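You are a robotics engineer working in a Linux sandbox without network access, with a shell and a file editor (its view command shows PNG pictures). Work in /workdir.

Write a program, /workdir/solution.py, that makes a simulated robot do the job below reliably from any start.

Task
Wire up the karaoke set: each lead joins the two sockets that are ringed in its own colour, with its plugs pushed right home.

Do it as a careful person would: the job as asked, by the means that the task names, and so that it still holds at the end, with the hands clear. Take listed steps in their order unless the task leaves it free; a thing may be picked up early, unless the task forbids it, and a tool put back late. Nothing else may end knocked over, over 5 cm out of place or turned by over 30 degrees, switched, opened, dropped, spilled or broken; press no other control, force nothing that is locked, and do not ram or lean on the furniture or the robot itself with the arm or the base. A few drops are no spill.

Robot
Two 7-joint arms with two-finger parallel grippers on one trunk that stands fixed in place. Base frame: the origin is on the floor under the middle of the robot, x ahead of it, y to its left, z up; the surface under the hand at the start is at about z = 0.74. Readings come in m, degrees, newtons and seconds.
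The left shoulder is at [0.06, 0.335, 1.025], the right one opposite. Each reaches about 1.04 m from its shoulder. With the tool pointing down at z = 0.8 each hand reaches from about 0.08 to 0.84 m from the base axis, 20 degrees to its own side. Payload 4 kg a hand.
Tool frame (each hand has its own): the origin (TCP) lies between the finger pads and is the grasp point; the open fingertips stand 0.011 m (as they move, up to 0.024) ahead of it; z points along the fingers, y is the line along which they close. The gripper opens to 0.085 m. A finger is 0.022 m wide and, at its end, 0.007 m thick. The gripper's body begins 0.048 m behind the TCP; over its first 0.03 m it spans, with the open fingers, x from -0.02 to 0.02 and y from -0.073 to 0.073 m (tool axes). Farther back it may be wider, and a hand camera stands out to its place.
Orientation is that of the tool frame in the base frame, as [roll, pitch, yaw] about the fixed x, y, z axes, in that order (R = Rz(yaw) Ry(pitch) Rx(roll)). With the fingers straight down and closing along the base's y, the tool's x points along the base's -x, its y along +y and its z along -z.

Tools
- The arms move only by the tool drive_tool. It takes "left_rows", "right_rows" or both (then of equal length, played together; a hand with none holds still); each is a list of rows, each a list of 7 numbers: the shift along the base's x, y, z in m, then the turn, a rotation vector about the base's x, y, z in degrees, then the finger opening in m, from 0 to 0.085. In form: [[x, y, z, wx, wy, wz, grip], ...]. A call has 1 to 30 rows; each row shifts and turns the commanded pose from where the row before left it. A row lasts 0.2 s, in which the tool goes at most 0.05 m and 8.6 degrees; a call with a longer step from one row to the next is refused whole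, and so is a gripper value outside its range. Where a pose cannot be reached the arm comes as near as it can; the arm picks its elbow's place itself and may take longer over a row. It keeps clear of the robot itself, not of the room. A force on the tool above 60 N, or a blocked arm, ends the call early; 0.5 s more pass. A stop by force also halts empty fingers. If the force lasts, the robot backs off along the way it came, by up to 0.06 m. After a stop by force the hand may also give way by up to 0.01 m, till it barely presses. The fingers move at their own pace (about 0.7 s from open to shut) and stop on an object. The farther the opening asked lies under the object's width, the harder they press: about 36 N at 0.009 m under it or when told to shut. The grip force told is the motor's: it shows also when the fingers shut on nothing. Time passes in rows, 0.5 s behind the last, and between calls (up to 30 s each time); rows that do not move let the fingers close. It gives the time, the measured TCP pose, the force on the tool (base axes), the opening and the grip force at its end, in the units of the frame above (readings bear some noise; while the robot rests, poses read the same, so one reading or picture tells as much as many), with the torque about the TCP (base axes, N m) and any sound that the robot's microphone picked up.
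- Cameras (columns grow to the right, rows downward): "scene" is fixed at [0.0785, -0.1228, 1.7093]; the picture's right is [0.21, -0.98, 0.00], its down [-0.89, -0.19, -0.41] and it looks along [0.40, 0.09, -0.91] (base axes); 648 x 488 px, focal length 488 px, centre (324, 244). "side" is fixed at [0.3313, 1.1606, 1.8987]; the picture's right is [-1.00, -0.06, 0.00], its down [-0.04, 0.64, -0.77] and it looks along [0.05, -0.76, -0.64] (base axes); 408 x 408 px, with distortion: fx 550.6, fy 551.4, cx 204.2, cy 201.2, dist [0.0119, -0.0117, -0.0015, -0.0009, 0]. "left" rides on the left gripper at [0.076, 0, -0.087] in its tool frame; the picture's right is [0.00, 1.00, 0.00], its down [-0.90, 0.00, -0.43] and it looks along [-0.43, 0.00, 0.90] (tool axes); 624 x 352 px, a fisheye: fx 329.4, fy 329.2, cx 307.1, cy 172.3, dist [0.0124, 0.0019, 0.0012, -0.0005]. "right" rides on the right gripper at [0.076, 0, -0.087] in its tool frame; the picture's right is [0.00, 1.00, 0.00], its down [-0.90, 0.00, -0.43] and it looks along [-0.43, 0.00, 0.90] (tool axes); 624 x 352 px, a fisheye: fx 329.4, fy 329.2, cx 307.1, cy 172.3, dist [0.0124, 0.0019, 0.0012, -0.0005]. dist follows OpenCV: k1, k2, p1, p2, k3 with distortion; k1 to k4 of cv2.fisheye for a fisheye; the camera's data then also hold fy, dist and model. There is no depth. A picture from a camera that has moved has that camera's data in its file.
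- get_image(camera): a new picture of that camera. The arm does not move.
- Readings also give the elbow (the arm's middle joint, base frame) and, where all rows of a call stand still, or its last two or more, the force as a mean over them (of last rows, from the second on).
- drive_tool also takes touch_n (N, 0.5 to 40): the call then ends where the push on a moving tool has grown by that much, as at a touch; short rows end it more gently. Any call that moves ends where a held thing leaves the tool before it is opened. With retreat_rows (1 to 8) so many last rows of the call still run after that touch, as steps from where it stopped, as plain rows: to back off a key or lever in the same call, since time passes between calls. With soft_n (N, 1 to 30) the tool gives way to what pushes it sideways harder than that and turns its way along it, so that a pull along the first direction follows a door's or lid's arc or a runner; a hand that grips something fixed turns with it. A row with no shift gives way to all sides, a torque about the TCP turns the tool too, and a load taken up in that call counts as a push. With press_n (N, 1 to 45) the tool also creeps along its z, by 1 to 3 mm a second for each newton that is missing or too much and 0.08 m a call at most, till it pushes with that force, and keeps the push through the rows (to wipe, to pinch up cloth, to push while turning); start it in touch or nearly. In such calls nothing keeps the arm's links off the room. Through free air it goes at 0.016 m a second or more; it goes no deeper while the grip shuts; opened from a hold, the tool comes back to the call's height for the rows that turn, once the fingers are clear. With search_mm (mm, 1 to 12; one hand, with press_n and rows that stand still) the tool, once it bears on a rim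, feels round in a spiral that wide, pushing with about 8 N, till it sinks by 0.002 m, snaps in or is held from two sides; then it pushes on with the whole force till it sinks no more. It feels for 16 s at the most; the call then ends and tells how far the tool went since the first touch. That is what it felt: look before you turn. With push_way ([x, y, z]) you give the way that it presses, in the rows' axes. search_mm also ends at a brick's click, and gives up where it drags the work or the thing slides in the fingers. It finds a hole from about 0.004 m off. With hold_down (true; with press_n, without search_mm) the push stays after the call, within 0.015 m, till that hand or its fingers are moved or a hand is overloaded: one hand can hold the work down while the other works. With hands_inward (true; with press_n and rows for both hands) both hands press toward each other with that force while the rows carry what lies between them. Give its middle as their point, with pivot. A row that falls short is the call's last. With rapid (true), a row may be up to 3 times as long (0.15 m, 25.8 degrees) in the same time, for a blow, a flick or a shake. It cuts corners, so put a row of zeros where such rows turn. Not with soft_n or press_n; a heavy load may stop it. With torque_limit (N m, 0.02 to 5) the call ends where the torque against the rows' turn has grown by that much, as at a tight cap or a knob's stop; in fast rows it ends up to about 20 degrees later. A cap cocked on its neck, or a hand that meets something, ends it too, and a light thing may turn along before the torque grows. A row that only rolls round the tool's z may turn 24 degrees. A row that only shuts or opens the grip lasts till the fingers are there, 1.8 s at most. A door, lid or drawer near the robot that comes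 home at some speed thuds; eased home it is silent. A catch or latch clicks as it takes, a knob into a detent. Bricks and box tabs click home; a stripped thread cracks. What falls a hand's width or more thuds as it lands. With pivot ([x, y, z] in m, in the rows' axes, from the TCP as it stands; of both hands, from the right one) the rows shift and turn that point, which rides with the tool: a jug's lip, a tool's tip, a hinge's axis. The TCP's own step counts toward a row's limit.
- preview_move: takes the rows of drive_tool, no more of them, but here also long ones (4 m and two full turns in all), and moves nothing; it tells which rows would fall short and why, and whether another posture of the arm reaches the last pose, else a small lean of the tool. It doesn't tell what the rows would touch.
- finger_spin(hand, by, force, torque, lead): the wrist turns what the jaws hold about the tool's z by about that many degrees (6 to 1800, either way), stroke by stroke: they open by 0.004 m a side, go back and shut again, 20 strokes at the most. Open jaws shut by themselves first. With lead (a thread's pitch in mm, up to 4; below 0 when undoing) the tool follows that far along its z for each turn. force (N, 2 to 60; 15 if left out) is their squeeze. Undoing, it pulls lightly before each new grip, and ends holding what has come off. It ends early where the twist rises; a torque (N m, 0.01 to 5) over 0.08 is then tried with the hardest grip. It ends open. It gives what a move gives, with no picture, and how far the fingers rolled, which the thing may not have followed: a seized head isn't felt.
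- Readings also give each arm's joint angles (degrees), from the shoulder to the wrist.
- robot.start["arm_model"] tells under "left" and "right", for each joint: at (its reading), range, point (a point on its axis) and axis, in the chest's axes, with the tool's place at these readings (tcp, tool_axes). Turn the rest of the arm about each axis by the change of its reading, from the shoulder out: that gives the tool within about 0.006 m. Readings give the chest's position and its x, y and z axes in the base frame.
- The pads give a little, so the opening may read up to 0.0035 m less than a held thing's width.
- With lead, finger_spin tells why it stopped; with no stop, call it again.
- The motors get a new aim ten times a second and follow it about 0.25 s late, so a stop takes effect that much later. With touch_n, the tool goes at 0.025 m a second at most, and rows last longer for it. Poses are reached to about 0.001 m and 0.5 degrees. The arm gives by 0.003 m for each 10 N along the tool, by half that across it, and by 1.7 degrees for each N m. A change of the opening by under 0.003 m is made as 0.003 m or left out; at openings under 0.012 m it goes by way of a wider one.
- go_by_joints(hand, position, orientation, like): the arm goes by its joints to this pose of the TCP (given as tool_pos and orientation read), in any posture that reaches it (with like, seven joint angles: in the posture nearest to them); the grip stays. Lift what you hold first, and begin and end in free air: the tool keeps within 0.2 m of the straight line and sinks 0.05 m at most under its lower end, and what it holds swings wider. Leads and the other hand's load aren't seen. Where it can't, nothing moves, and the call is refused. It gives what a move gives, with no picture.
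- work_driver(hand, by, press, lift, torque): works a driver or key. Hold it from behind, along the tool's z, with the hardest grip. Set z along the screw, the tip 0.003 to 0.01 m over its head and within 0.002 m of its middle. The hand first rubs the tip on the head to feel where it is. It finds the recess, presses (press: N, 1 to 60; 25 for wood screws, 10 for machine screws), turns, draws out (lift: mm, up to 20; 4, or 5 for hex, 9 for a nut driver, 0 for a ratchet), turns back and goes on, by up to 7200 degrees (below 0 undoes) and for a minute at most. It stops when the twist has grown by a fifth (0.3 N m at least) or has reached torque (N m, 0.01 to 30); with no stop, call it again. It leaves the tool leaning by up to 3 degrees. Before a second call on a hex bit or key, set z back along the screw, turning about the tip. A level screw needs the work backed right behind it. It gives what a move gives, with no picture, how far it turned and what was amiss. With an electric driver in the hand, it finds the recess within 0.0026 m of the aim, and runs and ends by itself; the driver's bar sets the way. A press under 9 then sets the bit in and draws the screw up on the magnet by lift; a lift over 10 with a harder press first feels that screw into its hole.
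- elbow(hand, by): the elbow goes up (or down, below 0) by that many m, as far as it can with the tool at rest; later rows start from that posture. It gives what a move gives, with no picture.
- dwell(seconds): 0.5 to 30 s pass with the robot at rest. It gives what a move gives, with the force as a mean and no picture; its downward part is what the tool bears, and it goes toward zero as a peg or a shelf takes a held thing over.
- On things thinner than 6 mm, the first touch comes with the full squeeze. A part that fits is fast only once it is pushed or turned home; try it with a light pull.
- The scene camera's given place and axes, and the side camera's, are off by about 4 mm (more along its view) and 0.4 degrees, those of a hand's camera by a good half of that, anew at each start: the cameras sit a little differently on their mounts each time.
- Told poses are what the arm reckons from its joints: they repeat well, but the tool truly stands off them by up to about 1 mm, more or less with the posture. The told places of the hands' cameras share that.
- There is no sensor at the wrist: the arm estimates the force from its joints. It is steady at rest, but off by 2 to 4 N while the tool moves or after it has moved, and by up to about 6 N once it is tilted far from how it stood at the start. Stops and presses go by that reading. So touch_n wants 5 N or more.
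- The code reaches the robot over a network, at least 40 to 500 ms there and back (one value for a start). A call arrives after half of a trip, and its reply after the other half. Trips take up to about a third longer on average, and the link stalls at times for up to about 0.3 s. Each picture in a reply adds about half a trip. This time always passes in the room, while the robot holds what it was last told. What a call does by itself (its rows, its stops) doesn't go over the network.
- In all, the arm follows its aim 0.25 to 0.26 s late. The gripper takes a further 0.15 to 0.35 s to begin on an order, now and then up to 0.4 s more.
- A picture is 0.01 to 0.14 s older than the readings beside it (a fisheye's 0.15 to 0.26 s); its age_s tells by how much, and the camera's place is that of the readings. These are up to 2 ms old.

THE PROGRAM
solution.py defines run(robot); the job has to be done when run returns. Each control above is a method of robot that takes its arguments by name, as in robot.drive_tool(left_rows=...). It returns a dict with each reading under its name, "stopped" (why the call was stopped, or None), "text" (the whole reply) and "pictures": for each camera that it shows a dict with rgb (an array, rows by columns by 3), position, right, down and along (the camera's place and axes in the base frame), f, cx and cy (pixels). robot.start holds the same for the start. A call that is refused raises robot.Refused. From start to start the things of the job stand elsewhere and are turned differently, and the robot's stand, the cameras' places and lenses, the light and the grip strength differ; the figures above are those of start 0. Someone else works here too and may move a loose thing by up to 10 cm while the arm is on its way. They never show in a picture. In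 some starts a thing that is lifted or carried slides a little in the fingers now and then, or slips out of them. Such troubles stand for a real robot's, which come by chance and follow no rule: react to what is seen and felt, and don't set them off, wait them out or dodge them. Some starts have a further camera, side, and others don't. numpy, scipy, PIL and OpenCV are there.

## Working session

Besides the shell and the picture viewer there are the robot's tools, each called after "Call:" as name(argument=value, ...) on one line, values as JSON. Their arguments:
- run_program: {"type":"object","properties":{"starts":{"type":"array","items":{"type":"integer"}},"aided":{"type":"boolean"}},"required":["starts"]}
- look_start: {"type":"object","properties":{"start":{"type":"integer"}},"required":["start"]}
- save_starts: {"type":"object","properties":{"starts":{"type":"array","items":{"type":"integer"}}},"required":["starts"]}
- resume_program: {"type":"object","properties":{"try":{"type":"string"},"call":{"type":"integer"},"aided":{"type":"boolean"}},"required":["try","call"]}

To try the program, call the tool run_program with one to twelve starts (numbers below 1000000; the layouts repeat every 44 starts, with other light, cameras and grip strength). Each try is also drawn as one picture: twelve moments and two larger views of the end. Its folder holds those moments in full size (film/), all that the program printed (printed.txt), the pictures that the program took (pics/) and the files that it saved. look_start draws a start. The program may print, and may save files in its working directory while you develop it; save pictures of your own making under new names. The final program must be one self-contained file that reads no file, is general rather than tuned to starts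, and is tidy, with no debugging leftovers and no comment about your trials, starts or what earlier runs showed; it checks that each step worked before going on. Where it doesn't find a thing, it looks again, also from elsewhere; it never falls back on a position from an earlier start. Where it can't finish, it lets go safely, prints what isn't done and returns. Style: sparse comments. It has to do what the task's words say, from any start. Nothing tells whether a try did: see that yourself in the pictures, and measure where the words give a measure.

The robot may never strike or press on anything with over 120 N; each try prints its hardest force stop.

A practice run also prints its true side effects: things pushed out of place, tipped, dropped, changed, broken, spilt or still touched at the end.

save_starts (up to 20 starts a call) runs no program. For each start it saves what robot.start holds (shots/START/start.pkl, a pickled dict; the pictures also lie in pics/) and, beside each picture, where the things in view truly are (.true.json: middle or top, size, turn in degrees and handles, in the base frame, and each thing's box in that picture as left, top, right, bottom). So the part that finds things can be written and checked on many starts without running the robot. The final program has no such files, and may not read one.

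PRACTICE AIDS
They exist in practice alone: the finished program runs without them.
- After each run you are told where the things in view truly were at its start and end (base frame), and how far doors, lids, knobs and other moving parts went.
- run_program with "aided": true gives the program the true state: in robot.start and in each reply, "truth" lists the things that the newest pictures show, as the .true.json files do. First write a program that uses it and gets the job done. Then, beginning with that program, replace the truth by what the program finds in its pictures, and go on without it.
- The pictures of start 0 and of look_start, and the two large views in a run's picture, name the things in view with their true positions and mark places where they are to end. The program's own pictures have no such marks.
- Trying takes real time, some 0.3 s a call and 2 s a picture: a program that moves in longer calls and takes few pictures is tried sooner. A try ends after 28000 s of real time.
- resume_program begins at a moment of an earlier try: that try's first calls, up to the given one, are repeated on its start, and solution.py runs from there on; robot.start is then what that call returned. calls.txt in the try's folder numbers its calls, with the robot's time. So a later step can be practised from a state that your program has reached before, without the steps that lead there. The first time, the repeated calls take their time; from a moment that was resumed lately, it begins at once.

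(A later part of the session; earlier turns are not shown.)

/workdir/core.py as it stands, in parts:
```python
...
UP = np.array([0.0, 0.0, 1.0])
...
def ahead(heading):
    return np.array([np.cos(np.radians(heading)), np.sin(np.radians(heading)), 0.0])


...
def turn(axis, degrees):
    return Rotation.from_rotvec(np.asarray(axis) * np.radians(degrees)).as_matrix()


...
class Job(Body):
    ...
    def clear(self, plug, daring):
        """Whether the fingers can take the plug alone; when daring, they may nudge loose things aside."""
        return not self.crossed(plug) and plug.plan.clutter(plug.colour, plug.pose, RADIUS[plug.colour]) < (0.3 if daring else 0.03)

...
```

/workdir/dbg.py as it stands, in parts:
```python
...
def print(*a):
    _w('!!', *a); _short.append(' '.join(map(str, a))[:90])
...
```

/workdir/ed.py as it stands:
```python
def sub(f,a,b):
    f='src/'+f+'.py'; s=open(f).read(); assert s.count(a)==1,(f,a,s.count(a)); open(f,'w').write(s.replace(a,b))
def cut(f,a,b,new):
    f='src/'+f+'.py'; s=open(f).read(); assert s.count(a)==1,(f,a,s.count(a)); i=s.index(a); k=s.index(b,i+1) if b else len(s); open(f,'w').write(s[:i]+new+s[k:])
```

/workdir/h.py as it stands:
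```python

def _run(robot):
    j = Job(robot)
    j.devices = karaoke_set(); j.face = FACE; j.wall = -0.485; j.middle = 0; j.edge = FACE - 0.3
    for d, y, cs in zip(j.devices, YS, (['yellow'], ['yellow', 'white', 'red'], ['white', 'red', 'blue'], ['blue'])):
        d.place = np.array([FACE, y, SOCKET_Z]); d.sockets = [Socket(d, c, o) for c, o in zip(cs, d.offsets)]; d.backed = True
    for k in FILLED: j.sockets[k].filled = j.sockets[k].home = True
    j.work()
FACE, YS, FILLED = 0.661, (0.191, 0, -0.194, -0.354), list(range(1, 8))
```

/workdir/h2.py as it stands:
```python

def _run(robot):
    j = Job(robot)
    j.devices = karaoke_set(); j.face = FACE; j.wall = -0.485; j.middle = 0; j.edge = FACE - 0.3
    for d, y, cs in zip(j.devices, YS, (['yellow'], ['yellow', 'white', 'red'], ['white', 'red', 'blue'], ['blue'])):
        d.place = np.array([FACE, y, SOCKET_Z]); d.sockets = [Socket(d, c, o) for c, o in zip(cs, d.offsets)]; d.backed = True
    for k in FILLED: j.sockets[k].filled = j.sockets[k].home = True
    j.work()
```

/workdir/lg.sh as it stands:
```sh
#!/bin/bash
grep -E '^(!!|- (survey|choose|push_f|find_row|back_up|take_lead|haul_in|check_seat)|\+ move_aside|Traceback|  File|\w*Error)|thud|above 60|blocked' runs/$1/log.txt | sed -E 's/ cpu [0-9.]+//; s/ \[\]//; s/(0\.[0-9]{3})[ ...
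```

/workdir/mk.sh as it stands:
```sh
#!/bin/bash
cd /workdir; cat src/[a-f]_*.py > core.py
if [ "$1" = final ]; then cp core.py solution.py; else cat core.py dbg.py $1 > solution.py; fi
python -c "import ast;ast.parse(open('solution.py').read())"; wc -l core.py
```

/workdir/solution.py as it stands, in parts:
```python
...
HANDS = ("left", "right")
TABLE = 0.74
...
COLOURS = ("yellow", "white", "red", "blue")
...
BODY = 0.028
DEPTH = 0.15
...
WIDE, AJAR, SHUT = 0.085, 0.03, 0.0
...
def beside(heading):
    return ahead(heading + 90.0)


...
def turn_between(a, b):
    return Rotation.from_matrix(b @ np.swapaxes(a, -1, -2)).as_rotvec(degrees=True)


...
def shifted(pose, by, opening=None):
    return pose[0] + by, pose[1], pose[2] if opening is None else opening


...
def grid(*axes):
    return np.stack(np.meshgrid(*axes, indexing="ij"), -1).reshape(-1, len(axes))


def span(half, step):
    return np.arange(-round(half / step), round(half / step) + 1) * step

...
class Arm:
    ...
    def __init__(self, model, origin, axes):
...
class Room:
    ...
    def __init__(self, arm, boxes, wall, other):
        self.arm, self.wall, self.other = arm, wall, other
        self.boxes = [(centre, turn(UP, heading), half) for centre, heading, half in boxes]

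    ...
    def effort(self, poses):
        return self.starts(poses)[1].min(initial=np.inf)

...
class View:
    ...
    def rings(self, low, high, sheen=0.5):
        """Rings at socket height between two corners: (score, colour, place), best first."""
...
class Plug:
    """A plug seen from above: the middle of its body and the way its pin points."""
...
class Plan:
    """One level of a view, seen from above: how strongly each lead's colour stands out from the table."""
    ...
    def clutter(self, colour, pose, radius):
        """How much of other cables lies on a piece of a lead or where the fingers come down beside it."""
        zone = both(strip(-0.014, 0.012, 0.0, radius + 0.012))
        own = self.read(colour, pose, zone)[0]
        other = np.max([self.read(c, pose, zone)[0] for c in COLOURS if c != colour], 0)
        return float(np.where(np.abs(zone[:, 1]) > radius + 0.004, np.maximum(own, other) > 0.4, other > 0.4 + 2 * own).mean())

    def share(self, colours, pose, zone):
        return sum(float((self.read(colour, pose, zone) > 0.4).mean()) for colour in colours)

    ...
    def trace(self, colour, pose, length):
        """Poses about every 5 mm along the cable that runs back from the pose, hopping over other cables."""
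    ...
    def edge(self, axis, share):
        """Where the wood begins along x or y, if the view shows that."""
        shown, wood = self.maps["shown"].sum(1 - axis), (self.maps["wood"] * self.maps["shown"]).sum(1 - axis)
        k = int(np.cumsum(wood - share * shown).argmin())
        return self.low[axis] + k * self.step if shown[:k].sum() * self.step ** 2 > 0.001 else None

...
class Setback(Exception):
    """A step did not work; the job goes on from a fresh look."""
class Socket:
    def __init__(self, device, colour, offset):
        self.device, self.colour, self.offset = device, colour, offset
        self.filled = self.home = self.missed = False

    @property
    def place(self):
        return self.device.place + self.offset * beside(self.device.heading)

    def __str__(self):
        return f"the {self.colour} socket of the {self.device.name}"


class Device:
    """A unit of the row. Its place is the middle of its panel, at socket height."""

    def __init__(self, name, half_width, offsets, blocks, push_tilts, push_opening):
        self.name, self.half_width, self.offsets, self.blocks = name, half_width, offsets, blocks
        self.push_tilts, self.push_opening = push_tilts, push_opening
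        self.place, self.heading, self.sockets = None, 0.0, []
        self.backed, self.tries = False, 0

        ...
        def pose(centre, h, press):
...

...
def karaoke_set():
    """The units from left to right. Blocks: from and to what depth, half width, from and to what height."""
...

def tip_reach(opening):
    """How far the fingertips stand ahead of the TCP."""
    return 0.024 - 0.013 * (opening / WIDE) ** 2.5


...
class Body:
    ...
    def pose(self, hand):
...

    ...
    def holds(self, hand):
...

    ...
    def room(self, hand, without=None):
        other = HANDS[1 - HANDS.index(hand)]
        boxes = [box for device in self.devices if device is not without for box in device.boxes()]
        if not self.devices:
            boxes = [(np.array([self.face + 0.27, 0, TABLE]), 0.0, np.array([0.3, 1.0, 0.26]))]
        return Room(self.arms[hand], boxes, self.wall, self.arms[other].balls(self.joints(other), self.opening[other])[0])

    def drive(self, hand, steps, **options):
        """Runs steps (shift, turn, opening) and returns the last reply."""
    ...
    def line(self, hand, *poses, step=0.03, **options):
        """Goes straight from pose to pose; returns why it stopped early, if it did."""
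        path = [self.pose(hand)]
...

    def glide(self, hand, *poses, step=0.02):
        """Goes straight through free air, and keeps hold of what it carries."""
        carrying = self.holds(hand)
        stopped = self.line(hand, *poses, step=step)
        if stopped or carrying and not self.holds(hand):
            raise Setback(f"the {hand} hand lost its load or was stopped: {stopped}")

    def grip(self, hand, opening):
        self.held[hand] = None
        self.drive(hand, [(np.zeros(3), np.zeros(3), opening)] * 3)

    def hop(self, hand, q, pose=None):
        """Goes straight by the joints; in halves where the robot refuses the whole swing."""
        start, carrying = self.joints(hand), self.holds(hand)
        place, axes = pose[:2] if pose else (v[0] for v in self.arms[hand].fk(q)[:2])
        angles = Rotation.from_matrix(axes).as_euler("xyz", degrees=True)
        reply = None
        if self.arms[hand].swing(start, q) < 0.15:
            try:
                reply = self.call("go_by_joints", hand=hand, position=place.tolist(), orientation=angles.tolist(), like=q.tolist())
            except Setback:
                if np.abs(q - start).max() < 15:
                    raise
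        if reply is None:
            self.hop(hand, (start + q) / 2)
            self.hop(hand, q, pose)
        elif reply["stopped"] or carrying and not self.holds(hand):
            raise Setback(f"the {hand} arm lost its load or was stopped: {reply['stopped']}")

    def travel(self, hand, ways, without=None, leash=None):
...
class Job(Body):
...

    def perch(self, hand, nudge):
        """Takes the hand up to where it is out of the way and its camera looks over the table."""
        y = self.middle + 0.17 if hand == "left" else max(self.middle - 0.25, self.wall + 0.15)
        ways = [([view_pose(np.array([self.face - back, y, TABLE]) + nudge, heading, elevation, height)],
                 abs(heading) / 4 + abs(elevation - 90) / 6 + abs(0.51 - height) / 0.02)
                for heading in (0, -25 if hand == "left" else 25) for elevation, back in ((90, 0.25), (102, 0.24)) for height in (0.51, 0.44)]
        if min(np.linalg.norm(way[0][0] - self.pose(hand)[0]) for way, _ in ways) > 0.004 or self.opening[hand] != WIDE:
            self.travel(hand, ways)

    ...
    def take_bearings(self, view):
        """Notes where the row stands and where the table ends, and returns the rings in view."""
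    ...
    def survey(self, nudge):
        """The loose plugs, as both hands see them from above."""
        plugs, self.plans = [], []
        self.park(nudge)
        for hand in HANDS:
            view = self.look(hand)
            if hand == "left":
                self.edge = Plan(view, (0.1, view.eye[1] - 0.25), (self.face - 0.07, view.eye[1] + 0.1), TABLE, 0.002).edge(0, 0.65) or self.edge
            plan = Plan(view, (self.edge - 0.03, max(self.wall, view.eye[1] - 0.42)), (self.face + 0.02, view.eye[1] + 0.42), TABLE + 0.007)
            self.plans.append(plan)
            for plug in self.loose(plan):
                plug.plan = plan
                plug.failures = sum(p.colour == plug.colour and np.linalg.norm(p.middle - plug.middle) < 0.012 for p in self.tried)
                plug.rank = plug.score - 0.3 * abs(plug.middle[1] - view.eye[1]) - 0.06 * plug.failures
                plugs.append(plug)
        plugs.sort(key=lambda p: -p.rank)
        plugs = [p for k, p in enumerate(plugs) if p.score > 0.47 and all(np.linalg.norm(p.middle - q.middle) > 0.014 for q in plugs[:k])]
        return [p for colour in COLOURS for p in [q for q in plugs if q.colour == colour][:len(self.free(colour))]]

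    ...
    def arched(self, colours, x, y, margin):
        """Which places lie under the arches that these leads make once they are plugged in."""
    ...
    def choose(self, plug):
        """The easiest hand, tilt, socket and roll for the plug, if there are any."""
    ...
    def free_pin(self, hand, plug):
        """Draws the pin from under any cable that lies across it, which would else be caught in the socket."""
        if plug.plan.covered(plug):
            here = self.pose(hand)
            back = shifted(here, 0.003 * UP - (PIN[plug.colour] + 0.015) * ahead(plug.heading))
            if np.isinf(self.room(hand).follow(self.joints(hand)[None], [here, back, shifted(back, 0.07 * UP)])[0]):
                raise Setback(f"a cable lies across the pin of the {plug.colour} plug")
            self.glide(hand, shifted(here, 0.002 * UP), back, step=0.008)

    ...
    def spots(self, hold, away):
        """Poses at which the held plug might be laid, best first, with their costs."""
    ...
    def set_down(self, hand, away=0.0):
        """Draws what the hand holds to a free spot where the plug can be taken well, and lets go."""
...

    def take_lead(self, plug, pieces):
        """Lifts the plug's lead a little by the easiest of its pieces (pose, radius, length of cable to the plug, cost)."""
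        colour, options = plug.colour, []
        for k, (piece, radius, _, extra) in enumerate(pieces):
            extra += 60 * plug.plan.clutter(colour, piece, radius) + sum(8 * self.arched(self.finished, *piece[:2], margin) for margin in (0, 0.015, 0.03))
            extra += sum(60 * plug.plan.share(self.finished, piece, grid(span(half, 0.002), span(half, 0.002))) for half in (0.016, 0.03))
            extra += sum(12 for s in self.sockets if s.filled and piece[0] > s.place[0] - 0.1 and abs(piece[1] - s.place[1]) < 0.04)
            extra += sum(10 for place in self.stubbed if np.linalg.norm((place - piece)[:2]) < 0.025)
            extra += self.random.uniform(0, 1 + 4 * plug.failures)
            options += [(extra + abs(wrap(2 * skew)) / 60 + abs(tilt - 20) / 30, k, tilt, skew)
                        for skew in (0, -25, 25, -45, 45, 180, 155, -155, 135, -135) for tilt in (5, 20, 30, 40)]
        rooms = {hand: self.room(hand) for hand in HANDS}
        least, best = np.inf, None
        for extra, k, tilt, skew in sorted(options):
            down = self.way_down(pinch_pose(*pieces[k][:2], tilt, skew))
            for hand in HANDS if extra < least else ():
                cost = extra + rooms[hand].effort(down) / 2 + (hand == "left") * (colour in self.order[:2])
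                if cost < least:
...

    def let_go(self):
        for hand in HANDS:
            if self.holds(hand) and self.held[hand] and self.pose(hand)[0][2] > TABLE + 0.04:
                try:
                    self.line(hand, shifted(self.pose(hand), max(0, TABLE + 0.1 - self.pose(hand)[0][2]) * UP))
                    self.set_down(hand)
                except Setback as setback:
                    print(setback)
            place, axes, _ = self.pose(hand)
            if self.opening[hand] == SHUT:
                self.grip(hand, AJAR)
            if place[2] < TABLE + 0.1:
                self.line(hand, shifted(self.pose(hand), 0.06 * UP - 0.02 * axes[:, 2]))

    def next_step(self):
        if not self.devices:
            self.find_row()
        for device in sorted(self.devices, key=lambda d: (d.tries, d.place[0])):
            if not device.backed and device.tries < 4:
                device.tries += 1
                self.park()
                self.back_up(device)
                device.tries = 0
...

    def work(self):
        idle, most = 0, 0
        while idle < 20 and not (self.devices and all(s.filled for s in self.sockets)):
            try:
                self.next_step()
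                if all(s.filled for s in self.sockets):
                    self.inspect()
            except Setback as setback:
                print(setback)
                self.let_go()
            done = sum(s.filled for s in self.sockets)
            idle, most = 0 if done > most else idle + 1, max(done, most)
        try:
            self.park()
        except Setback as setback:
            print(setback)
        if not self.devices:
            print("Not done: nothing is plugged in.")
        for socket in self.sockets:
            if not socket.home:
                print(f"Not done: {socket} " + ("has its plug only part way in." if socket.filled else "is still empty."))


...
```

```bash
cd /workdir && ./lg.sh 033_start89 170 | head -70; ./lg.sh 033_start83 170 | sed -n 1,45p
```

```text
- find_row None ('[<screen [.543, .196] h2.8> <player [.559, -.0] h-.6> <speaker [.559, -.192] h.3> <microphone [.560, -.335] h2.3>]', 'wall', np.float64(-.486), 'edge', 
- back_up None [<screen [.561, .201] h.0>]  
- back_up None [<microphone [.560, -.335] h.0>]  
- survey [<y[.462, .012] h-56 s.78> <y[.508, .042] h-55 s.76> <w[.332, .100] h-101 s.85> <w[.386, .090] h-101 s.66> <red[.330, -.056] h99 s.81> <red[.276, -.064] h100 s.7
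- choose None  
- choose [right 35 <b@microphone [.560, -.335]> -12]  
- check_seat -.001 [<b@microphone [.559, -.337]>]  
- survey [<y[.462, .012] h-56 s.78> <y[.508, .041] h-56 s.76> <w[.332, .100] h-101 s.85> <w[.386, .090] h-101 s.66> <red[.330, -.057] h99 s.80> <red[.276, -.065] h99 s.79
- choose [right 45 <b@speaker [.560, -.246]> -24]  
!! the right arm finds no free way
- survey [<y[.462, .012] h-57 s.78> <y[.508, .041] h-55 s.76> <w[.332, .100] h-101 s.84> <w[.386, .090] h-101 s.66> <red[.330, -.057] h100 s.81> <red[.276, -.065] h99 s.8
- choose [right 45 <b@speaker [.560, -.246]> -24]  
- check_seat .007 [<b@speaker [.559, -.246]>]  
- push_from_behind True [<b@speaker [.559, -.246]>]  
- check_seat -.003 [<b@speaker [.559, -.246]>]  
- survey [<y[.462, .012] h-56 s.78> <y[.508, .041] h-56 s.76> <w[.332, .100] h-101 s.84> <w[.386, .090] h-101 s.65> <red[.330, -.057] h99 s.80> <red[.276, -.065] h100 s.7
- choose [right 45 <red@speaker [.559, -.192]> 0]  
!! the right arm finds no free way
- survey [<y[.462, .012] h-57 s.78> <y[.508, .042] h-55 s.76> <w[.332, .100] h-101 s.83> <w[.386, .090] h-101 s.66> <red[.331, -.058] h99 s.82> <red[.393, -.074] h68 s.78
- choose [right 35 <red@player [.559, -.055]> 12]  
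- check_seat -.000 [<red@player [.559, -.054]>]  
- survey [<y[.462, .012] h-56 s.78> <y[.508, .041] h-56 s.76> <w[.332, .100] h-101 s.84> <w[.386, .090] h-101 s.65> <red[.323, -.031] h151 s.77>]  
- choose None  
+ move_aside [<red[.323, -.031] h151 s.77>]
- take_lead right  
- survey [<y[.462, .012] h-56 s.78> <y[.508, .042] h-55 s.76> <w[.332, .100] h-101 s.84> <w[.386, .090] h-101 s.65> <red[.343, -.089] h150 s.76>]  
- choose None  
+ move_aside [<red[.343, -.089] h150 s.76>]
- take_lead right  
- survey [<y[.462, .012] h-56 s.78> <y[.508, .042] h-55 s.76> <w[.332, .100] h-101 s.84> <w[.386, .090] h-101 s.66> <red[.335, -.125] h140 s.79>]  
- choose None  
+ move_aside [<red[.335, -.125] h140 s.79>]
- take_lead right  
- survey [<y[.463, .012] h-57 s.78> <y[.509, .042] h-56 s.75> <w[.333, .100] h-101 s.85> <w[.387, .091] h-101 s.66> <red[.36, -.067] h120 s.82>]  
- choose [right 45 <red@speaker [.559, -.192]> 0]  
- check_seat .002 [<red@speaker [.559, -.193]>]  
- push_from_behind True [<red@speaker [.559, -.193]>]  
- check_seat -.001 [<red@speaker [.559, -.193]>]  
- survey [<y[.461, .011] h-57 s.78> <y[.508, .040] h-56 s.76> <w[.331, .099] h-101 s.82> <w[.385, .089] h-101 s.64>]  
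+ move_aside [<y[.461, .011] h-57 s.78>]
- take_lead left  
- survey [<y[.377, .040] h-59 s.80> <y[.508, .042] h-53 s.76> <w[.386, .090] h-101 s.85> <w[.333, .100] h-101 s.59>]  
- choose [left 45 <w@player [.56, .000]> 0]  
- check_seat .003 [<w@player [.560, -.000]>]  
- push_from_behind True [<w@player [.560, -.000]>]  
- check_seat -.000 [<w@player [.560, -.000]>]  
- survey [<y[.373, .034] h-78 s.80> <y[.509, .039] h-62 s.75> <w[.279, .051] h-114 s.80>]  
- choose [left 45 <w@speaker [.559, -.139]> 0]  
- check_seat -.000 [<w@speaker [.560, -.142]>]  
- survey [<y[.362, -.012] h-94 s.80> <y[.508, .040] h-61 s.75>]  
- choose [left 35 <y@screen [.561, .171]> 0]  
- choose [left 35 <y@screen [.561, .171]> 0]  
- check_seat -.000 [<y@screen [.560, .170]>]  
- survey [<y[.371, -.020] h-76 s.82>]  
- choose [left 35 <y@player [.560, .054]> 0]  
!! a cable lies too near the y plug
- survey [<y[.371, -.020] h-76 s.82>]  
- choose [left 35 <y@player [.560, .054]> 0]  
!! a cable lies too near the y plug
- survey [<y[.371, -.020] h-76 s.82>]  
+ move_aside [<y[.371, -.020] h-76 s.82>]
- take_lead right  
- survey [<y[.445, .055] h-59 s.76>]  
- choose [left 35 <y@player [.560, .054]> 0]  
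- check_seat -.001 [<y@player [.560, .054]>]  
- find_row None ('[<screen [.662, .191] h-.3> <player [.661, .001] h-.2> <speaker [.659, -.194] h-1.5> <microphone [.656, -.338] h-1.5>]', 'wall', np.float64(-.492), 'edg
- back_up None [<microphone [.659, -.341] h.0>]  
- back_up None [<speaker [.659, -.197] h.0>]  
- survey [<y[.564, .048] h-106 s.73> <y[.512, .064] h-105 s.70> <w[.396, .041] h-84 s.81> <w[.450, .048] h-84 s.79> <red[.429, -.217] h68 s.77> <red[.484, -.242] h69 s.75
+ move_aside [<red[.484, -.242] h69 s.75>]
- take_lead right  
- survey [<y[.563, .048] h-106 s.73> <y[.511, .064] h-106 s.71> <w[.396, .041] h-83 s.81> <w[.450, .048] h-84 s.79> <red[.427, -.208] h62 s.74> <red[.488, -.152] h73 s.75
- choose [right 45 <b@microphone [.659, -.341]> 0]  
- check_seat .000 [<b@microphone [.658, -.339]>]  
- survey [<y[.563, .048] h-107 s.73> <y[.511, .064] h-106 s.72> <w[.395, .041] h-83 s.81> <w[.45, .048] h-84 s.80> <red[.478, -.183] h75 s.79> <red[.424, -.198] h58 s.75>
- choose [right 45 <b@speaker [.659, -.251]> 0]  
- check_seat .000 [<b@speaker [.658, -.247]>]  
- survey [<y[.563, .048] h-106 s.73> <y[.511, .064] h-106 s.72> <w[.449, .048] h-84 s.80> <w[.395, .041] h-83 s.80> <red[.475, -.188] h77 s.77> <red[.423, -.197] h60 s.75
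- choose [right 35 <red@player [.661, -.053]> 0]  
- check_seat .000 [<red@player [.658, -.055]>]  
- survey [<y[.563, .048] h-106 s.73> <y[.512, .064] h-105 s.70> <w[.395, .041] h-84 s.81> <w[.45, .048] h-84 s.79> <red[.558, -.262] h-23 s.78>]  
- choose [right 45 <red@speaker [.658, -.193]> 0]  
!! a cable lies too near the red plug
- survey [<y[.563, .048] h-106 s.73> <y[.511, .064] h-106 s.72> <w[.395, .041] h-83 s.81> <w[.449, .048] h-84 s.79> <red[.557, -.262] h-23 s.81>]  
- choose [right 45 <red@speaker [.658, -.193]> 0]  
!! a cable lies too near the red plug
- survey [<y[.511, .064] h-106 s.72> <y[.563, .048] h-106 s.73> <w[.449, .048] h-84 s.81> <w[.395, .041] h-83 s.80> <red[.557, -.262] h-23 s.79>]  
+ move_aside [<red[.557, -.262] h-23 s.79>]
- take_lead right  
- survey [<y[.564, .048] h-106 s.75> <y[.513, .064] h-105 s.71> <w[.450, .048] h-84 s.77> <w[.395, .040] h-84 s.77> <red[.466, -.225] h-65 s.81>]  
- choose [left 45 <red@speaker [.658, -.193]> 0]  
!! a cable lies too near the red plug
- survey [<y[.563, .048] h-107 s.76> <y[.512, .064] h-105 s.72> <w[.450, .048] h-84 s.78> <w[.395, .041] h-84 s.76> <red[.467, -.225] h-65 s.78>]  
- choose [right 45 <red@speaker [.658, -.193]> 0]  
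!! a cable lies too near the red plug
- survey [<y[.562, .047] h-107 s.74> <y[.512, .063] h-105 s.70> <w[.395, .041] h-84 s.83> <w[.449, .048] h-84 s.81> <red[.467, -.225] h-64 s.80>]  
+ move_aside [<red[.467, -.225] h-64 s.80>]
- take_lead right  
- survey [<y[.563, .048] h-106 s.75> <y[.506, .064] h-107 s.78> <w[.450, .048] h-83 s.82> <w[.395, .041] h-84 s.81> <red[.509, -.189] h-59 s.80>]  
- choose [right 45 <red@speaker [.658, -.193]> 0]  
- check_seat .000 [<red@speaker [.657, -.194]>]  
- survey [<y[.563, .047] h-107 s.76> <y[.512, .063] h-105 s.68> <w[.449, .047] h-84 s.80> <w[.395, .040] h-84 s.79>]  
- choose [left 52 <w@player [.659, -.000]> 0]  
- check_seat .000 [<w@player [.661, .000]>]  
- survey [<y[.562, .048] h-107 s.77> <y[.512, .064] h-104 s.73> <w[.473, .005] h-117 s.76>]  
- choose [left 45 <w@speaker [.657, -.140]> 0]  
- check_seat .001 [<w@speaker [.662, -.142]>]  
- survey [<y[.563, .049] h-107 s.76> <y[.512, .064] h-105 s.71>]  
- choose [left 45 <y@screen [.662, .161]> 0]  
- check_seat -.000 [<y@screen [.660, .16]>]  
```

```bash
cd /workdir && grep -m8 -nE 'survey|back_up None' runs/033_start93/log.txt | cut -c1-200; grep -E '^- (find_row|back_up)' runs/033_start93/log.txt | cut -c1-260
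cat > h3.py <<'E'
_pick = Job.pick; _n = [0]; _late = []
def _drop(j, hand):
    j.robot.drive_tool(**{hand + '_rows': [[0,0,0,0,0,0,0.04]] * 4 + [[0,0,0,0,0,0,0.0]] * 4})
def _p(self, plug, daring, hand, *a):
    _pick(self, plug, daring, hand, *a)
    f = FAULTS[_n[0]] if _n[0] < len(FAULTS) else None; _n[0] += 1
    h = self.held[hand]; axis = ahead(h.plug.heading) @ h.grasp[1]; up = UP @ h.grasp[1]
    if f: print('FAULT', f)
    if f == 'drop': _drop(self, hand)
    if f == 'late': _late.append(1)
    if f == 'low': h.offset = h.offset + 0.004 * up
    if f == 'high': h.offset = h.offset - 0.004 * up
    if f == 'back': h.offset = h.offset + 0.005 * axis
    if f == 'fore': h.offset = h.offset - 0.005 * axis
    if f == 'tip':
        h.tilt += 10; c = np.array([0, 0, 0.018]); h.offset = c + turn([0, 1, 0], -10) @ (h.offset - c)
Job.pick = _p
_look = Job.look
def _l(self, hand):
    if _late and 'plug_in' in _ST: _late.clear(); _drop(self, hand)
    return _look(self, hand)
Job.look = _l
E
(cat h2.py h3.py; echo "FACE, YS, FILLED = 0.711, (0.2, 0, -0.195, -0.376), []"; echo "FAULTS = ['drop', None, 'back', 'late', None, 'low', None, 'fore', 'tip', 'high']") > h.py; ./mk.sh h.py
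```

```text
26:- back_up None [<microphone [0.7109, -0.376] h0.0>] cpu 1.3  
27:+ survey [_]
28:19 survey r go t 71.8 [0.5227, -0.2476, 1.1372] [-179.9, -13.4, 0.0] F [-0.9, -1.2, 0.1] g 0.0851 0.0 ([11, 12, -1, 78, 3, 77, -12], 0.9)  
29:20 survey PIC 4 left
30:21 survey PIC 5 right
31:- survey [<yellow [0.6375, 0.009] h-93 s0.79> <yellow [0.5828, 0.0109] h-93 s0.76> <white [0.4792, -0.0272] h-73 s0.88> <white [0.5315, -0.0092] h-72 s0.86> <red [0.5829, -0.2203] h72 s0.78> <red [
52:+ survey [_]
53:34 survey r go t 102.8 [0.5227, -0.248, 1.137] [180.0, -13.5, -0.2] F [0.0, 0.2, -1.1] g 0.0303 0.1 ([13, 12, 2, 78, 2, 77, -12], 1.4)  
- find_row None [] cpu 2.3 ('[<screen [0.7095, 0.2008] h0.6> <player [0.7097, 0.0022] h-0.1> <speaker [0.7097, -0.1931] h0.4> <microphone [0.6976, -0.3468] h-13.6>]', 'wall', np.float64(-0.488), 'edge', 0.15) 
- back_up None [<microphone [0.7109, -0.376] h0.0>] cpu 1.3  
1370 core.py
```

Call:
resume_program(try="033_start93", call=19)

```text
start 93: the program ran to its end; ended at 963 s after 472 calls; force stops 0; side effects: none; picture: runs/034_start93/film.png
truly, at the start (base frame, m): yellow lead middle [0.617, 0.16, 0.743]; yellow plug middle [0.584, 0.023, 0.746], turned -2.0 degrees; yellow plug middle [0.639, 0.021, 0.746], turned -2.0 degrees; white lead middle [0.457, 0.124, 0.743]; white plug middle [0.476, -0.015, 0.746], turned 19.0 degrees; white plug middle [0.528, 0.003, 0.746], turned 19.0 degrees; red lead middle [0.506, -0.354, 0.743]; red plug middle [0.528, -0.215, 0.746], turned -20.0 degrees; red plug middle [0.579, -0.234, 0.747], turned -20.0 degrees; blue lead middle [0.581, -0.224, 0.743]; blue plug middle [0.525, -0.082, 0.747], turned 5.0 degrees; blue plug middle [0.579, -0.077, 0.747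], turned 5.0 degrees; powered speaker middle [0.785, -0.195, 0.865], turned -90.0 degrees; small screen middle [0.784, 0.2, 0.853], turned -89.0 degrees; desk microphone middle [0.77, -0.365, 0.876], turned -104.0 degrees; disc player middle [0.785, 0.0, 0.777], turned -90.0 degrees
truly, at the end (base frame, m): yellow lead middle [0.57, 0.12, 0.759]; yellow plug middle [0.695, 0.169, 0.781], turned 90.0 degrees; yellow plug middle [0.697, 0.055, 0.782], turned 90.0 degrees; white lead middle [0.563, -0.07, 0.759]; white plug middle [0.697, -0.143, 0.782], turned 90.0 degrees; white plug middle [0.696, 0.0, 0.782], turned 90.0 degrees; red lead middle [0.573, -0.164, 0.758]; red plug middle [0.697, -0.055, 0.782], turned -89.0 degrees; red plug middle [0.696, -0.195, 0.782], turned -89.0 degrees; blue lead middle [0.565, -0.298, 0.757]; blue plug middle [0.706, -0.247, 0.782], turned -90.0 degrees; blue plug middle [0.707, -0.375, 0.782], turned -90.0 degrees; powered speaker middle [0.786, -0.195, 0.865], turned -90.0 degrees; small screen middle [0.785, 0.2, 0.853], turned -89.0 degrees; desk microphone middle [0.786, -0.376, 0.876], turned -90.0 degrees
FAULT drop | the right hand lost its load or was stopped: None | FAULT back | behind True | FAULT late | the right hand lost its load or was stopped: None | FAULT low | the pin met the panel beside the red socket of the player | FAULT fore | FAULT tip | the pin met the panel beside the white socket of the speaker | FAULT high | behind False | behind False | behind False | the plug missed the white socket of the speaker | behind True cpu 43
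```

```bash
cd /workdir && awk 'length > 132 {print FILENAME": "FNR": "length": "$0}' src/*.py | cut -c1-220
```

```text
src/c_see.py: 146: 137:         maps = (np.minimum(np.minimum(r, g) - b, 1.5 * r - 0.6) / 0.75, np.minimum(b - warm + 0.4 * np.maximum(g - 1.1, 0), 2 * r - 1.2),
src/c_see.py: 196: 152:         poses = np.c_[(place - np.outer(BODY + steps[:, 0], ahead(heading)) + np.outer(steps[:, 1], beside(heading)))[:, :2], 0 * steps[:, 0] + heading]
src/c_see.py: 227: 133:                 tries = np.array([poses[-1] - far * ahead(poses[-1][2] + aside) + [0, 0, aside + bend] for far, aside, bend in hops])
src/c_see.py: 263: 133:             poses = pose + np.c_[steps[:, :1] * np.c_[np.cos(np.radians(steps[:, 1])), np.sin(np.radians(steps[:, 1]))], steps[:, 1]]
src/d_set.py: 33: 138:         boxes = [(foot + a * (near + far) / 2 + UP * (low + high) / 2, self.heading, np.array([(far - near) / 2, half, (high - low) / 2]))
src/d_set.py: 38: 139:         return (point - self.place) @ ahead(self.heading) > 0 and abs((point - self.place) @ beside(self.heading)) < self.half_width + 0.03
src/d_set.py: 65: 142:         poses = [shifted(pose(centre, self.heading, -0.04), 0.04 * UP), pose(centre, self.heading, -0.015), pose(centre, self.heading, 0.003)]
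src/d_set.py: 76: 135:     return [Device("screen", 0.075, [-0.03], [(0, DEPTH, 0.075, 0, 0.074), (0.07, 0.13, 0.0925, 0.08, 0.225)], (40, 35, 45, 28), WIDE),
src/d_set.py: 78: 144:             Device("speaker", 0.0825, [0.054, 0.0, -0.054], [(0, DEPTH, 0.0825, 0, 0.25), (-0.006, 0, 0.065, 0.08, 0.23)], (55, 50, 45), 0.045),
src/e_bot.py: 72: 134:         return self.drive(hand, [(b[0] - a[0], turn_between(a[1], b[1]), b[2]) for a, b in zip(path, path[1:])], **options)["stopped"]
src/f_job.py: 22: 142:                 for heading in (0, -25 if hand == "left" else 25) for elevation, back in ((90, 0.25), (102, 0.24)) for height in (0.51, 0.44)]
src/f_job.py: 49: 146:                 rings += [(score * (1.0 - abs(place[1] - view.eye[1])), colour, place, view) for score, colour, place in self.take_bearings(view)]
src/f_job.py: 61: 139:             self.wall = Plan(view, (self.face - 0.28, -0.8), (self.face - 0.07, view.eye[1] + 0.1), TABLE, 0.002).edge(1, 0.3) or self.wall
src/f_job.py: 113: 145:                 self.edge = Plan(view, (0.1, view.eye[1] - 0.25), (self.face - 0.07, view.eye[1] + 0.1), TABLE, 0.002).edge(0, 0.65) or self.edge
src/f_job.py: 114: 140:             plan = Plan(view, (self.edge - 0.03, max(self.wall, view.eye[1] - 0.42)), (self.face + 0.02, view.eye[1] + 0.42), TABLE + 0.007)
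src/f_job.py: 122: 138:         plugs = [p for k, p in enumerate(plugs) if p.score > 0.47 and all(np.linalg.norm(p.middle - q.middle) > 0.014 for q in plugs[:k])]
src/f_job.py: 126: 133:         seated = [(s.colour, plan.view.onto(s.place - BODY / 2 * ahead(s.device.heading), plan.z)) for s in self.sockets if s.filled]
src/f_job.py: 269: 144:         spots = grid(np.arange(self.face - 0.1, self.edge + 0.06, -0.015), np.arange(self.wall + 0.12, self.middle + 0.28, 0.015), span(80, 40))
src/f_job.py: 275: 151:         crowd = np.max([sum(np.maximum(plan.read(c, rests, zone) - 0.15, 0).mean(1) / (1 + (c == colour)) for c in COLOURS) for plan in self.plans], 0)
src/f_job.py: 276: 136:         cost = 80 * crowd + 5 * (1 - shown) + 15 * far + 80 * np.maximum(away - far, 0) + ((self.face - 0.16 - spots[:, 0]) / 0.05) ** 2
src/f_job.py: 277: 135:         cost += np.abs(spots[:, 2]) / 20 + np.maximum(np.abs(wrap(rests[:, 2])) - 100, 0) / 6 + self.random.uniform(0, 0.5, len(spots))
src/f_job.py: 303: 158:             if (straight or len(ways) < 2 and room.effort(poses) < 10) and self.choose(Plug(hold.colour, np.r_[rest[:2], hold.plug.middle[2]], rest[2], 1.0)):
src/f_job.py: 324: 155:             extra += 60 * plug.plan.clutter(colour, piece, radius) + sum(8 * self.arched(self.finished, *piece[:2], margin) for margin in (0, 0.015, 0.03))
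src/f_job.py: 325: 138:             extra += sum(60 * plug.plan.share(self.finished, piece, grid(span(half, 0.002), span(half, 0.002))) for half in (0.016, 0.03))
src/f_job.py: 363: 141:         pieces += [(piece, CABLE_RADIUS, 0.03 + 0.01 * k, 4 + 0.4 * k) for k, piece in enumerate(trace[::2]) if piece[0] > self.edge + 0.012]
src/f_job.py: 371: 143:                 starts = [np.r_[spot, heading] for spot in plan.patches(colour) if spot[0] < self.face - 0.03 for heading in range(0, 360, 45)]
src/f_job.py: 430: 136:         self.line(hand, shifted(self.pose(hand), 0.03 * UP - 0.005 * way), shifted(self.pose(hand), 0.06 * UP - 0.03 * way), step=0.015)
src/f_job.py: 481: 142:                 if any(score > 0.72 and colour == socket.colour for score, colour, _ in view.rings(socket.place - 0.04, socket.place + 0.04)):
src/f_job.py: 521: 151:         if len(own) > 1 and own[0].middle[0] > self.face - 0.07 and self.tries[colour] < 3 and not (self.clear(own[0], False) and self.choose(own[0])):
```

```bash
cd /workdir && python - <<'E'
from ed import *
sub('c_see',"maps = (np.minimum(np.minimum(r, g) - b, 1.5 * r - 0.6) / 0.75, np.minimum(b - warm + 0.4 * np.maximum(g - 1.1, 0), 2 * r - 1.2),\n",
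 "maps = (np.minimum(np.minimum(r, g) - b, 1.5 * r - 0.6) / 0.75,\n                np.minimum(b - warm + 0.4 * np.maximum(g - 1.1, 0), 2 * r - 1.2),\n")
sub('c_see',"        poses = np.c_[(place - np.outer(BODY + steps[:, 0], ahead(heading)) + np.outer(steps[:, 1], beside(heading)))[:, :2], 0 * steps[:, 0] + heading]\n",
 "        backs = place - np.outer(BODY + steps[:, 0], ahead(heading)) + np.outer(steps[:, 1], beside(heading))\n        poses = np.c_[backs[:, :2], np.full(len(steps), heading)]\n")
sub('d_set',"        boxes = [(foot + a * (near + far) / 2 + UP * (low + high) / 2, self.heading, np.array([(far - near) / 2, half, (high - low) / 2]))\n                 for near",
 "        boxes = [(foot + a * (near + far) / 2 + UP * (low + high) / 2, self.heading,\n                  np.array([(far - near) / 2, half, (high - low) / 2])) for near")
sub('d_set',"        return (point - self.place) @ ahead(self.heading) > 0 and abs((point - self.place) @ beside(self.heading)) < self.half_width + 0.03\n",
 "        off = point - self.place\n        return off @ ahead(self.heading) > 0 and abs(off @ beside(self.heading)) < self.half_width + 0.03\n")
sub('d_set',"        poses = [shifted(pose(centre, self.heading, -0.04), 0.04 * UP), pose(centre, self.heading, -0.015), pose(centre, self.heading, 0.003)]\n",
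 "        poses = [shifted(pose(centre, self.heading, -0.04), 0.04 * UP)]\n        poses += [pose(centre, self.heading, press) for press in (-0.015, 0.003)]\n")
cut('d_set','    return [Device("screen"','def tip_reach','''    return [Device("screen", 0.075, [-0.03], (40, 35, 45, 28), WIDE,
                   [(0, DEPTH, 0.075, 0, 0.074), (0.07, 0.13, 0.0925, 0.08, 0.225)]),
            Device("player", 0.095, [0.055, 0.0, -0.055], (40, 35, 45, 28), 0.045,
                   [(0, DEPTH, 0.095, 0, 0.074)]),
            Device("speaker", 0.0825, [0.054, 0.0, -0.054], (55, 50, 45), 0.045,
                   [(0, DEPTH, 0.0825, 0, 0.25), (-0.006, 0, 0.065, 0.08, 0.23)]),
            Device("microphone", 0.04, [0.0], (35, 30, 40, 25), 0.042,
                   [(0, DEPTH, 0.04, 0, 0.074), (0.07, 0.13, 0.012, 0.07, 0.2), (0.02, 0.1, 0.03, 0.18, 0.275)])]


''')
sub('d_set',"def __init__(self, name, half_width, offsets, blocks, push_tilts, push_opening):","def __init__(self, name, half_width, offsets, push_tilts, push_opening, blocks):")
sub('e_bot',"        return self.drive(hand, [(b[0] - a[0], turn_between(a[1], b[1]), b[2]) for a, b in zip(path, path[1:])], **options)[\"stopped\"]\n",
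 "        steps = [(b[0] - a[0], turn_between(a[1], b[1]), b[2]) for a, b in zip(path, path[1:])]\n        return self.drive(hand, steps, **options)[\"stopped\"]\n")
sub('e_bot','''        carrying = self.holds(hand)
        stopped = self.line(hand, *poses, step=step)
        if stopped or carrying and not self.holds(hand):
            raise Setback(f"the {hand} hand lost its load or was stopped: {stopped}")
''','''        carrying = self.holds(hand)
        self.check_move(hand, carrying, self.line(hand, *poses, step=step))

    def check_move(self, hand, carrying, stopped):
        if carrying and not self.holds(hand):
            raise Setback(f"the {hand} hand lost its load")
        if stopped:
            raise Setback(f"the {hand} hand was stopped: {stopped}")
''')
sub('e_bot','''        elif reply["stopped"] or carrying and not self.holds(hand):
            raise Setback(f"the {hand} arm lost its load or was stopped: {reply['stopped']}")
''','''        else:
            self.check_move(hand, carrying, reply["stopped"])
''')
sub('f_job','''                for heading in (0, -25 if hand == "left" else 25) for elevation, back in ((90, 0.25), (102, 0.24)) for height in (0.51, 0.44)]
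''','''                for heading in (0, -25 if hand == "left" else 25)
                for elevation, back in ((90, 0.25), (102, 0.24)) for height in (0.51, 0.44)]
''')
sub('f_job',"colour, place, view) for score, colour, place in self.take_bearings(view)]","colour, place, view)\n                          for score, colour, place in self.take_bearings(view)]")
sub('f_job',"            self.wall = Plan(view, (self.face - 0.28, -0.8), (self.face - 0.07, view.eye[1] + 0.1), TABLE, 0.002).edge(1, 0.3) or self.wall\n",
 "            table = Plan(view, (self.face - 0.28, -0.8), (self.face - 0.07, view.eye[1] + 0.1), TABLE, 0.002)\n            self.wall = table.edge(1, 0.3) or self.wall\n")
sub('f_job','''            if hand == "left":
                self.edge = Plan(view, (0.1, view.eye[1] - 0.25), (self.face - 0.07, view.eye[1] + 0.1), TABLE, 0.002).edge(0, 0.65) or self.edge
            plan = Plan(view, (self.edge - 0.03, max(self.wall, view.eye[1] - 0.42)), (self.face + 0.02, view.eye[1] + 0.42), TABLE + 0.007)
''','''            y = view.eye[1]
            if hand == "left":
                self.edge = Plan(view, (0.1, y - 0.25), (self.face - 0.07, y + 0.1), TABLE, 0.002).edge(0, 0.65) or self.edge
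            plan = Plan(view, (self.edge - 0.03, max(self.wall, y - 0.42)), (self.face + 0.02, y + 0.42), TABLE + 0.007)
''')
sub('f_job',"abs(plug.middle[1] - view.eye[1]) - 0.06","abs(plug.middle[1] - y) - 0.06")
sub('f_job',"enumerate(plugs) if p.score > 0.47 and all(","enumerate(plugs)\n                 if p.score > 0.47 and all(")
sub('f_job',"        spots = grid(np.arange(self.face - 0.1, self.edge + 0.06, -0.015), np.arange(","        spots = grid(np.arange(self.face - 0.1, self.edge + 0.06, -0.015),\n                     np.arange(")
sub('f_job',"for c in COLOURS) for plan in self.plans], 0)\n        cost = 80 * crowd + 5 * (1 - shown) + 15 * far + 80 * np.maximum(away - far, 0) + ((self.face - 0.16 - spots[:, 0]) / 0.05) ** 2\n",
 "for c in COLOURS)\n                        for plan in self.plans], 0)\n        cost = 80 * crowd + 5 * (1 - shown) + 15 * far + 80 * np.maximum(away - far, 0)\n        cost += ((self.face - 0.16 - spots[:, 0]) / 0.05) ** 2 + self.random.uniform(0, 0.5, len(spots))\n")
sub('f_job'," - 100, 0) / 6 + self.random.uniform(0, 0.5, len(spots))\n"," - 100, 0) / 6\n")
sub('f_job',"            if (straight or len(ways) < 2 and room.effort(poses) < 10) and self.choose(Plug(hold.colour, np.r_[rest[:2], hold.plug.middle[2]], rest[2], 1.0)):\n",
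 "            laid = Plug(hold.colour, np.r_[rest[:2], hold.plug.middle[2]], rest[2], 1.0)\n            if (straight or len(ways) < 2 and room.effort(poses) < 10) and self.choose(laid):\n")
cut('f_job',"    def take_lead(self, plug, pieces):","            options += [(extra",'''    def hindrance(self, plug, piece, radius):
        """How much other cables, and the raised ones at the sockets, are in the fingers' way at a piece of the plug's lead."""
        cost = 60 * plug.plan.clutter(plug.colour, piece, radius)
        cost += sum(8 * self.arched(self.finished, *piece[:2], margin) for margin in (0, 0.015, 0.03))
        cost += sum(60 * plug.plan.share(self.finished, piece, grid(span(half, 0.002), span(half, 0.002))) for half in (0.016, 0.03))
        cost += sum(12 for s in self.sockets if s.filled and piece[0] > s.place[0] - 0.1 and abs(piece[1] - s.place[1]) < 0.04)
        return cost + sum(10 for place in self.stubbed if np.linalg.norm((place - piece)[:2]) < 0.025)

    def take_lead(self, plug, pieces):
        """Lifts the plug's lead a little by the easiest of its pieces (pose, radius, length of cable to the plug, cost)."""
        colour, options = plug.colour, []
        for k, (piece, radius, _, extra) in enumerate(pieces):
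            extra += self.hindrance(plug, piece, radius) + self.random.uniform(0, 1 + 4 * plug.failures)
''')
sub('f_job',"4 + 0.4 * k) for k, piece in enumerate(trace[::2])","4 + 0.4 * k)\n                   for k, piece in enumerate(trace[::2])")
sub('f_job',"if spot[0] < self.face - 0.03 for heading in range(0, 360, 45)]","if spot[0] < self.face - 0.03\n                          for heading in range(0, 360, 45)]")
sub('f_job',"        self.line(hand, shifted(self.pose(hand), 0.03 * UP - 0.005 * way), shifted(self.pose(hand), 0.06 * UP - 0.03 * way), step=0.015)\n",
 "        here = self.pose(hand)\n        self.line(hand, shifted(here, 0.03 * UP - 0.005 * way), shifted(here, 0.06 * UP - 0.03 * way), step=0.015)\n")
sub('f_job',"                if any(score > 0.72 and colour == socket.colour for score, colour, _ in view.rings(socket.place - 0.04, socket.place + 0.04)):\n",
 "                rings = view.rings(socket.place - 0.04, socket.place + 0.04)\n                if any(score > 0.72 and colour == socket.colour for score, colour, _ in rings):\n")
sub('f_job',"        if len(own) > 1 and own[0].middle[0] > self.face - 0.07 and self.tries[colour] < 3 and not (self.clear(own[0], False) and self.choose(own[0])):\n",
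 "        at_foot = len(own) > 1 and own[0].middle[0] > self.face - 0.07\n        if at_foot and self.tries[colour] < 3 and not (self.clear(own[0], False) and self.choose(own[0])):\n")
cut('f_job',"    def let_go(self):","    def next_step(self):",'''    def attempt(self, step, *arguments):
        """Runs the step and tells whether it worked."""
        try:
            step(*arguments)
        except Setback as setback:
            print(setback)
            return False
        return True

    def put_back(self, hand):
        self.line(hand, shifted(self.pose(hand), max(0, TABLE + 0.1 - self.pose(hand)[0][2]) * UP))
        self.set_down(hand)

    def let_go(self, hand):
        if self.holds(hand) and self.held[hand] and self.pose(hand)[0][2] > TABLE + 0.04:
            self.attempt(self.put_back, hand)
        place, axes, _ = self.pose(hand)
        if self.opening[hand] == SHUT:
            self.grip(hand, AJAR)
        if place[2] < TABLE + 0.1:
            self.line(hand, shifted(self.pose(hand), 0.06 * UP - 0.02 * axes[:, 2]))

''')
cut('f_job',"    def work(self):","        if not self.devices:\n            print(",'''    def work(self):
        idle, most = 0, 0
        while idle < 20 and not self.wired:
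            if not self.attempt(self.next_step) or self.wired and not self.attempt(self.inspect):
                for hand in HANDS:
                    self.attempt(self.let_go, hand)
            done = sum(s.filled for s in self.sockets)
            idle, most = 0 if done > most else idle + 1, max(done, most)
        self.attempt(self.park)
''')
sub('f_job','''    def perch(self, hand, nudge):''','''    @property
    def wired(self):
        return bool(self.devices) and all(socket.filled for socket in self.sockets)

    def perch(self, hand, nudge):''')
E
./mk.sh final; awk 'length > 134' solution.py | wc -l; sed -n '/all of it/,$p' solution.py; grep -n '#' solution.py | grep -v -- '-----'; grep -nE 'open\(|pickle|truth|import ' solution.py
```

```text
1405 core.py
0
    # ------------------------------------------------------------ all of it

    def attempt(self, step, *arguments):
        """Runs the step and tells whether it worked."""
        try:
            step(*arguments)
        except Setback as setback:
            print(setback)
            return False
        return True

    def put_back(self, hand):
        self.line(hand, shifted(self.pose(hand), max(0, TABLE + 0.1 - self.pose(hand)[0][2]) * UP))
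        self.set_down(hand)

    def let_go(self, hand):
        if self.holds(hand) and self.held[hand] and self.pose(hand)[0][2] > TABLE + 0.04:
            self.attempt(self.put_back, hand)
        place, axes, _ = self.pose(hand)
        if self.opening[hand] == SHUT:
            self.grip(hand, AJAR)
        if place[2] < TABLE + 0.1:
            self.line(hand, shifted(self.pose(hand), 0.06 * UP - 0.02 * axes[:, 2]))

    def next_step(self):
        if not self.devices:
            self.find_row()
        for device in sorted(self.devices, key=lambda d: (d.tries, d.place[0])):
            if not device.backed and device.tries < 4:
                device.tries += 1
                self.park()
                self.back_up(device)
                device.tries = 0
        colour = min((c for c in self.order if self.free(c)), key=lambda c: self.tries[c] // 12)
        self.tries[colour] += 1
        plugs = self.survey(self.random.uniform(-0.04, 0.04, 3) * [1, 1, 0] * (self.tries[colour] > 3))
        own = sorted((p for p in plugs if p.colour == colour), key=lambda p: -p.middle[0])
        for plug in plugs if self.tries[colour] < 6 else ():
            if plug.colour != colour and plug.failures < 2 and self.buried(plug.colour, plug.pose, [colour], 0.01)[0]:
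                return self.move_aside(plug)
        if not own:
            if self.tries[colour] % 3:
                raise Setback(f"no loose {colour} plug is in sight")
            return self.haul_in(colour)
        # A plug at the foot of the panels would end up under its own lead.
        at_foot = len(own) > 1 and own[0].middle[0] > self.face - 0.07
        if at_foot and self.tries[colour] < 3 and not (self.clear(own[0], False) and self.choose(own[0])):
            return self.move_aside(own[0])
        if own[-1].middle[0] < self.edge + 0.07:
            own.reverse()
        daring = self.tries[colour] % 2 == 0
        for plug in sorted(own, key=lambda p: not self.clear(p, False)):
            choice = plug.failures % 3 < 2 and self.clear(plug, daring) and self.choose(plug)
            if choice:
                self.tried.append(plug)
                self.pick(plug, daring, *choice)
                self.plug_in(choice[0], choice[2])
                self.tries[colour], self.stubbed = 0, []
                return
        self.move_aside(min(own, key=lambda p: 0.02 * p.failures + abs(p.middle[0] - self.face + 0.17)))

    def work(self):
        idle, most = 0, 0
        while idle < 20 and not self.wired:
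            if not self.attempt(self.next_step) or self.wired and not self.attempt(self.inspect):
                for hand in HANDS:
                    self.attempt(self.let_go, hand)
            done = sum(s.filled for s in self.sockets)
            idle, most = 0 if done > most else idle + 1, max(done, most)
        self.attempt(self.park)
        if not self.devices:
            print("Not done: nothing is plugged in.")
        for socket in self.sockets:
            if not socket.home:
                print(f"Not done: {socket} " + ("has its plug only part way in." if socket.filled else "is still empty."))


def run(robot):
    Job(robot).work()
93:# Balls that cover the shut hand, in the tool frame: x, y, z, radius; and their shift as it opens.
102:# Balls along the links: first joint, second joint, share of the way, radius.
288:# Red and blue against green, in log colours, for each of COLOURS.
1290:        # The pin has to enter lightly, and the fingers must not slide along the plug onto the panel.
1371:        # A plug at the foot of the panels would end up under its own lead.
2:import re
3:from itertools import islice
5:import cv2
6:import numpy as np
7:from scipy import ndimage
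8:from scipy.sparse.csgraph import dijkstra
9:from scipy.spatial.transform import Rotation
```

```bash
cd /workdir && cp -r src src_035 && cp solution.py final_035.py && python -c "import solution; print([d.name for d in solution.karaoke_set()])" && md5sum solution.py
```

```text
['screen', 'player', 'speaker', 'microphone']
f3d216aada6a67f9111b01fe6064bc2f  solution.py
```

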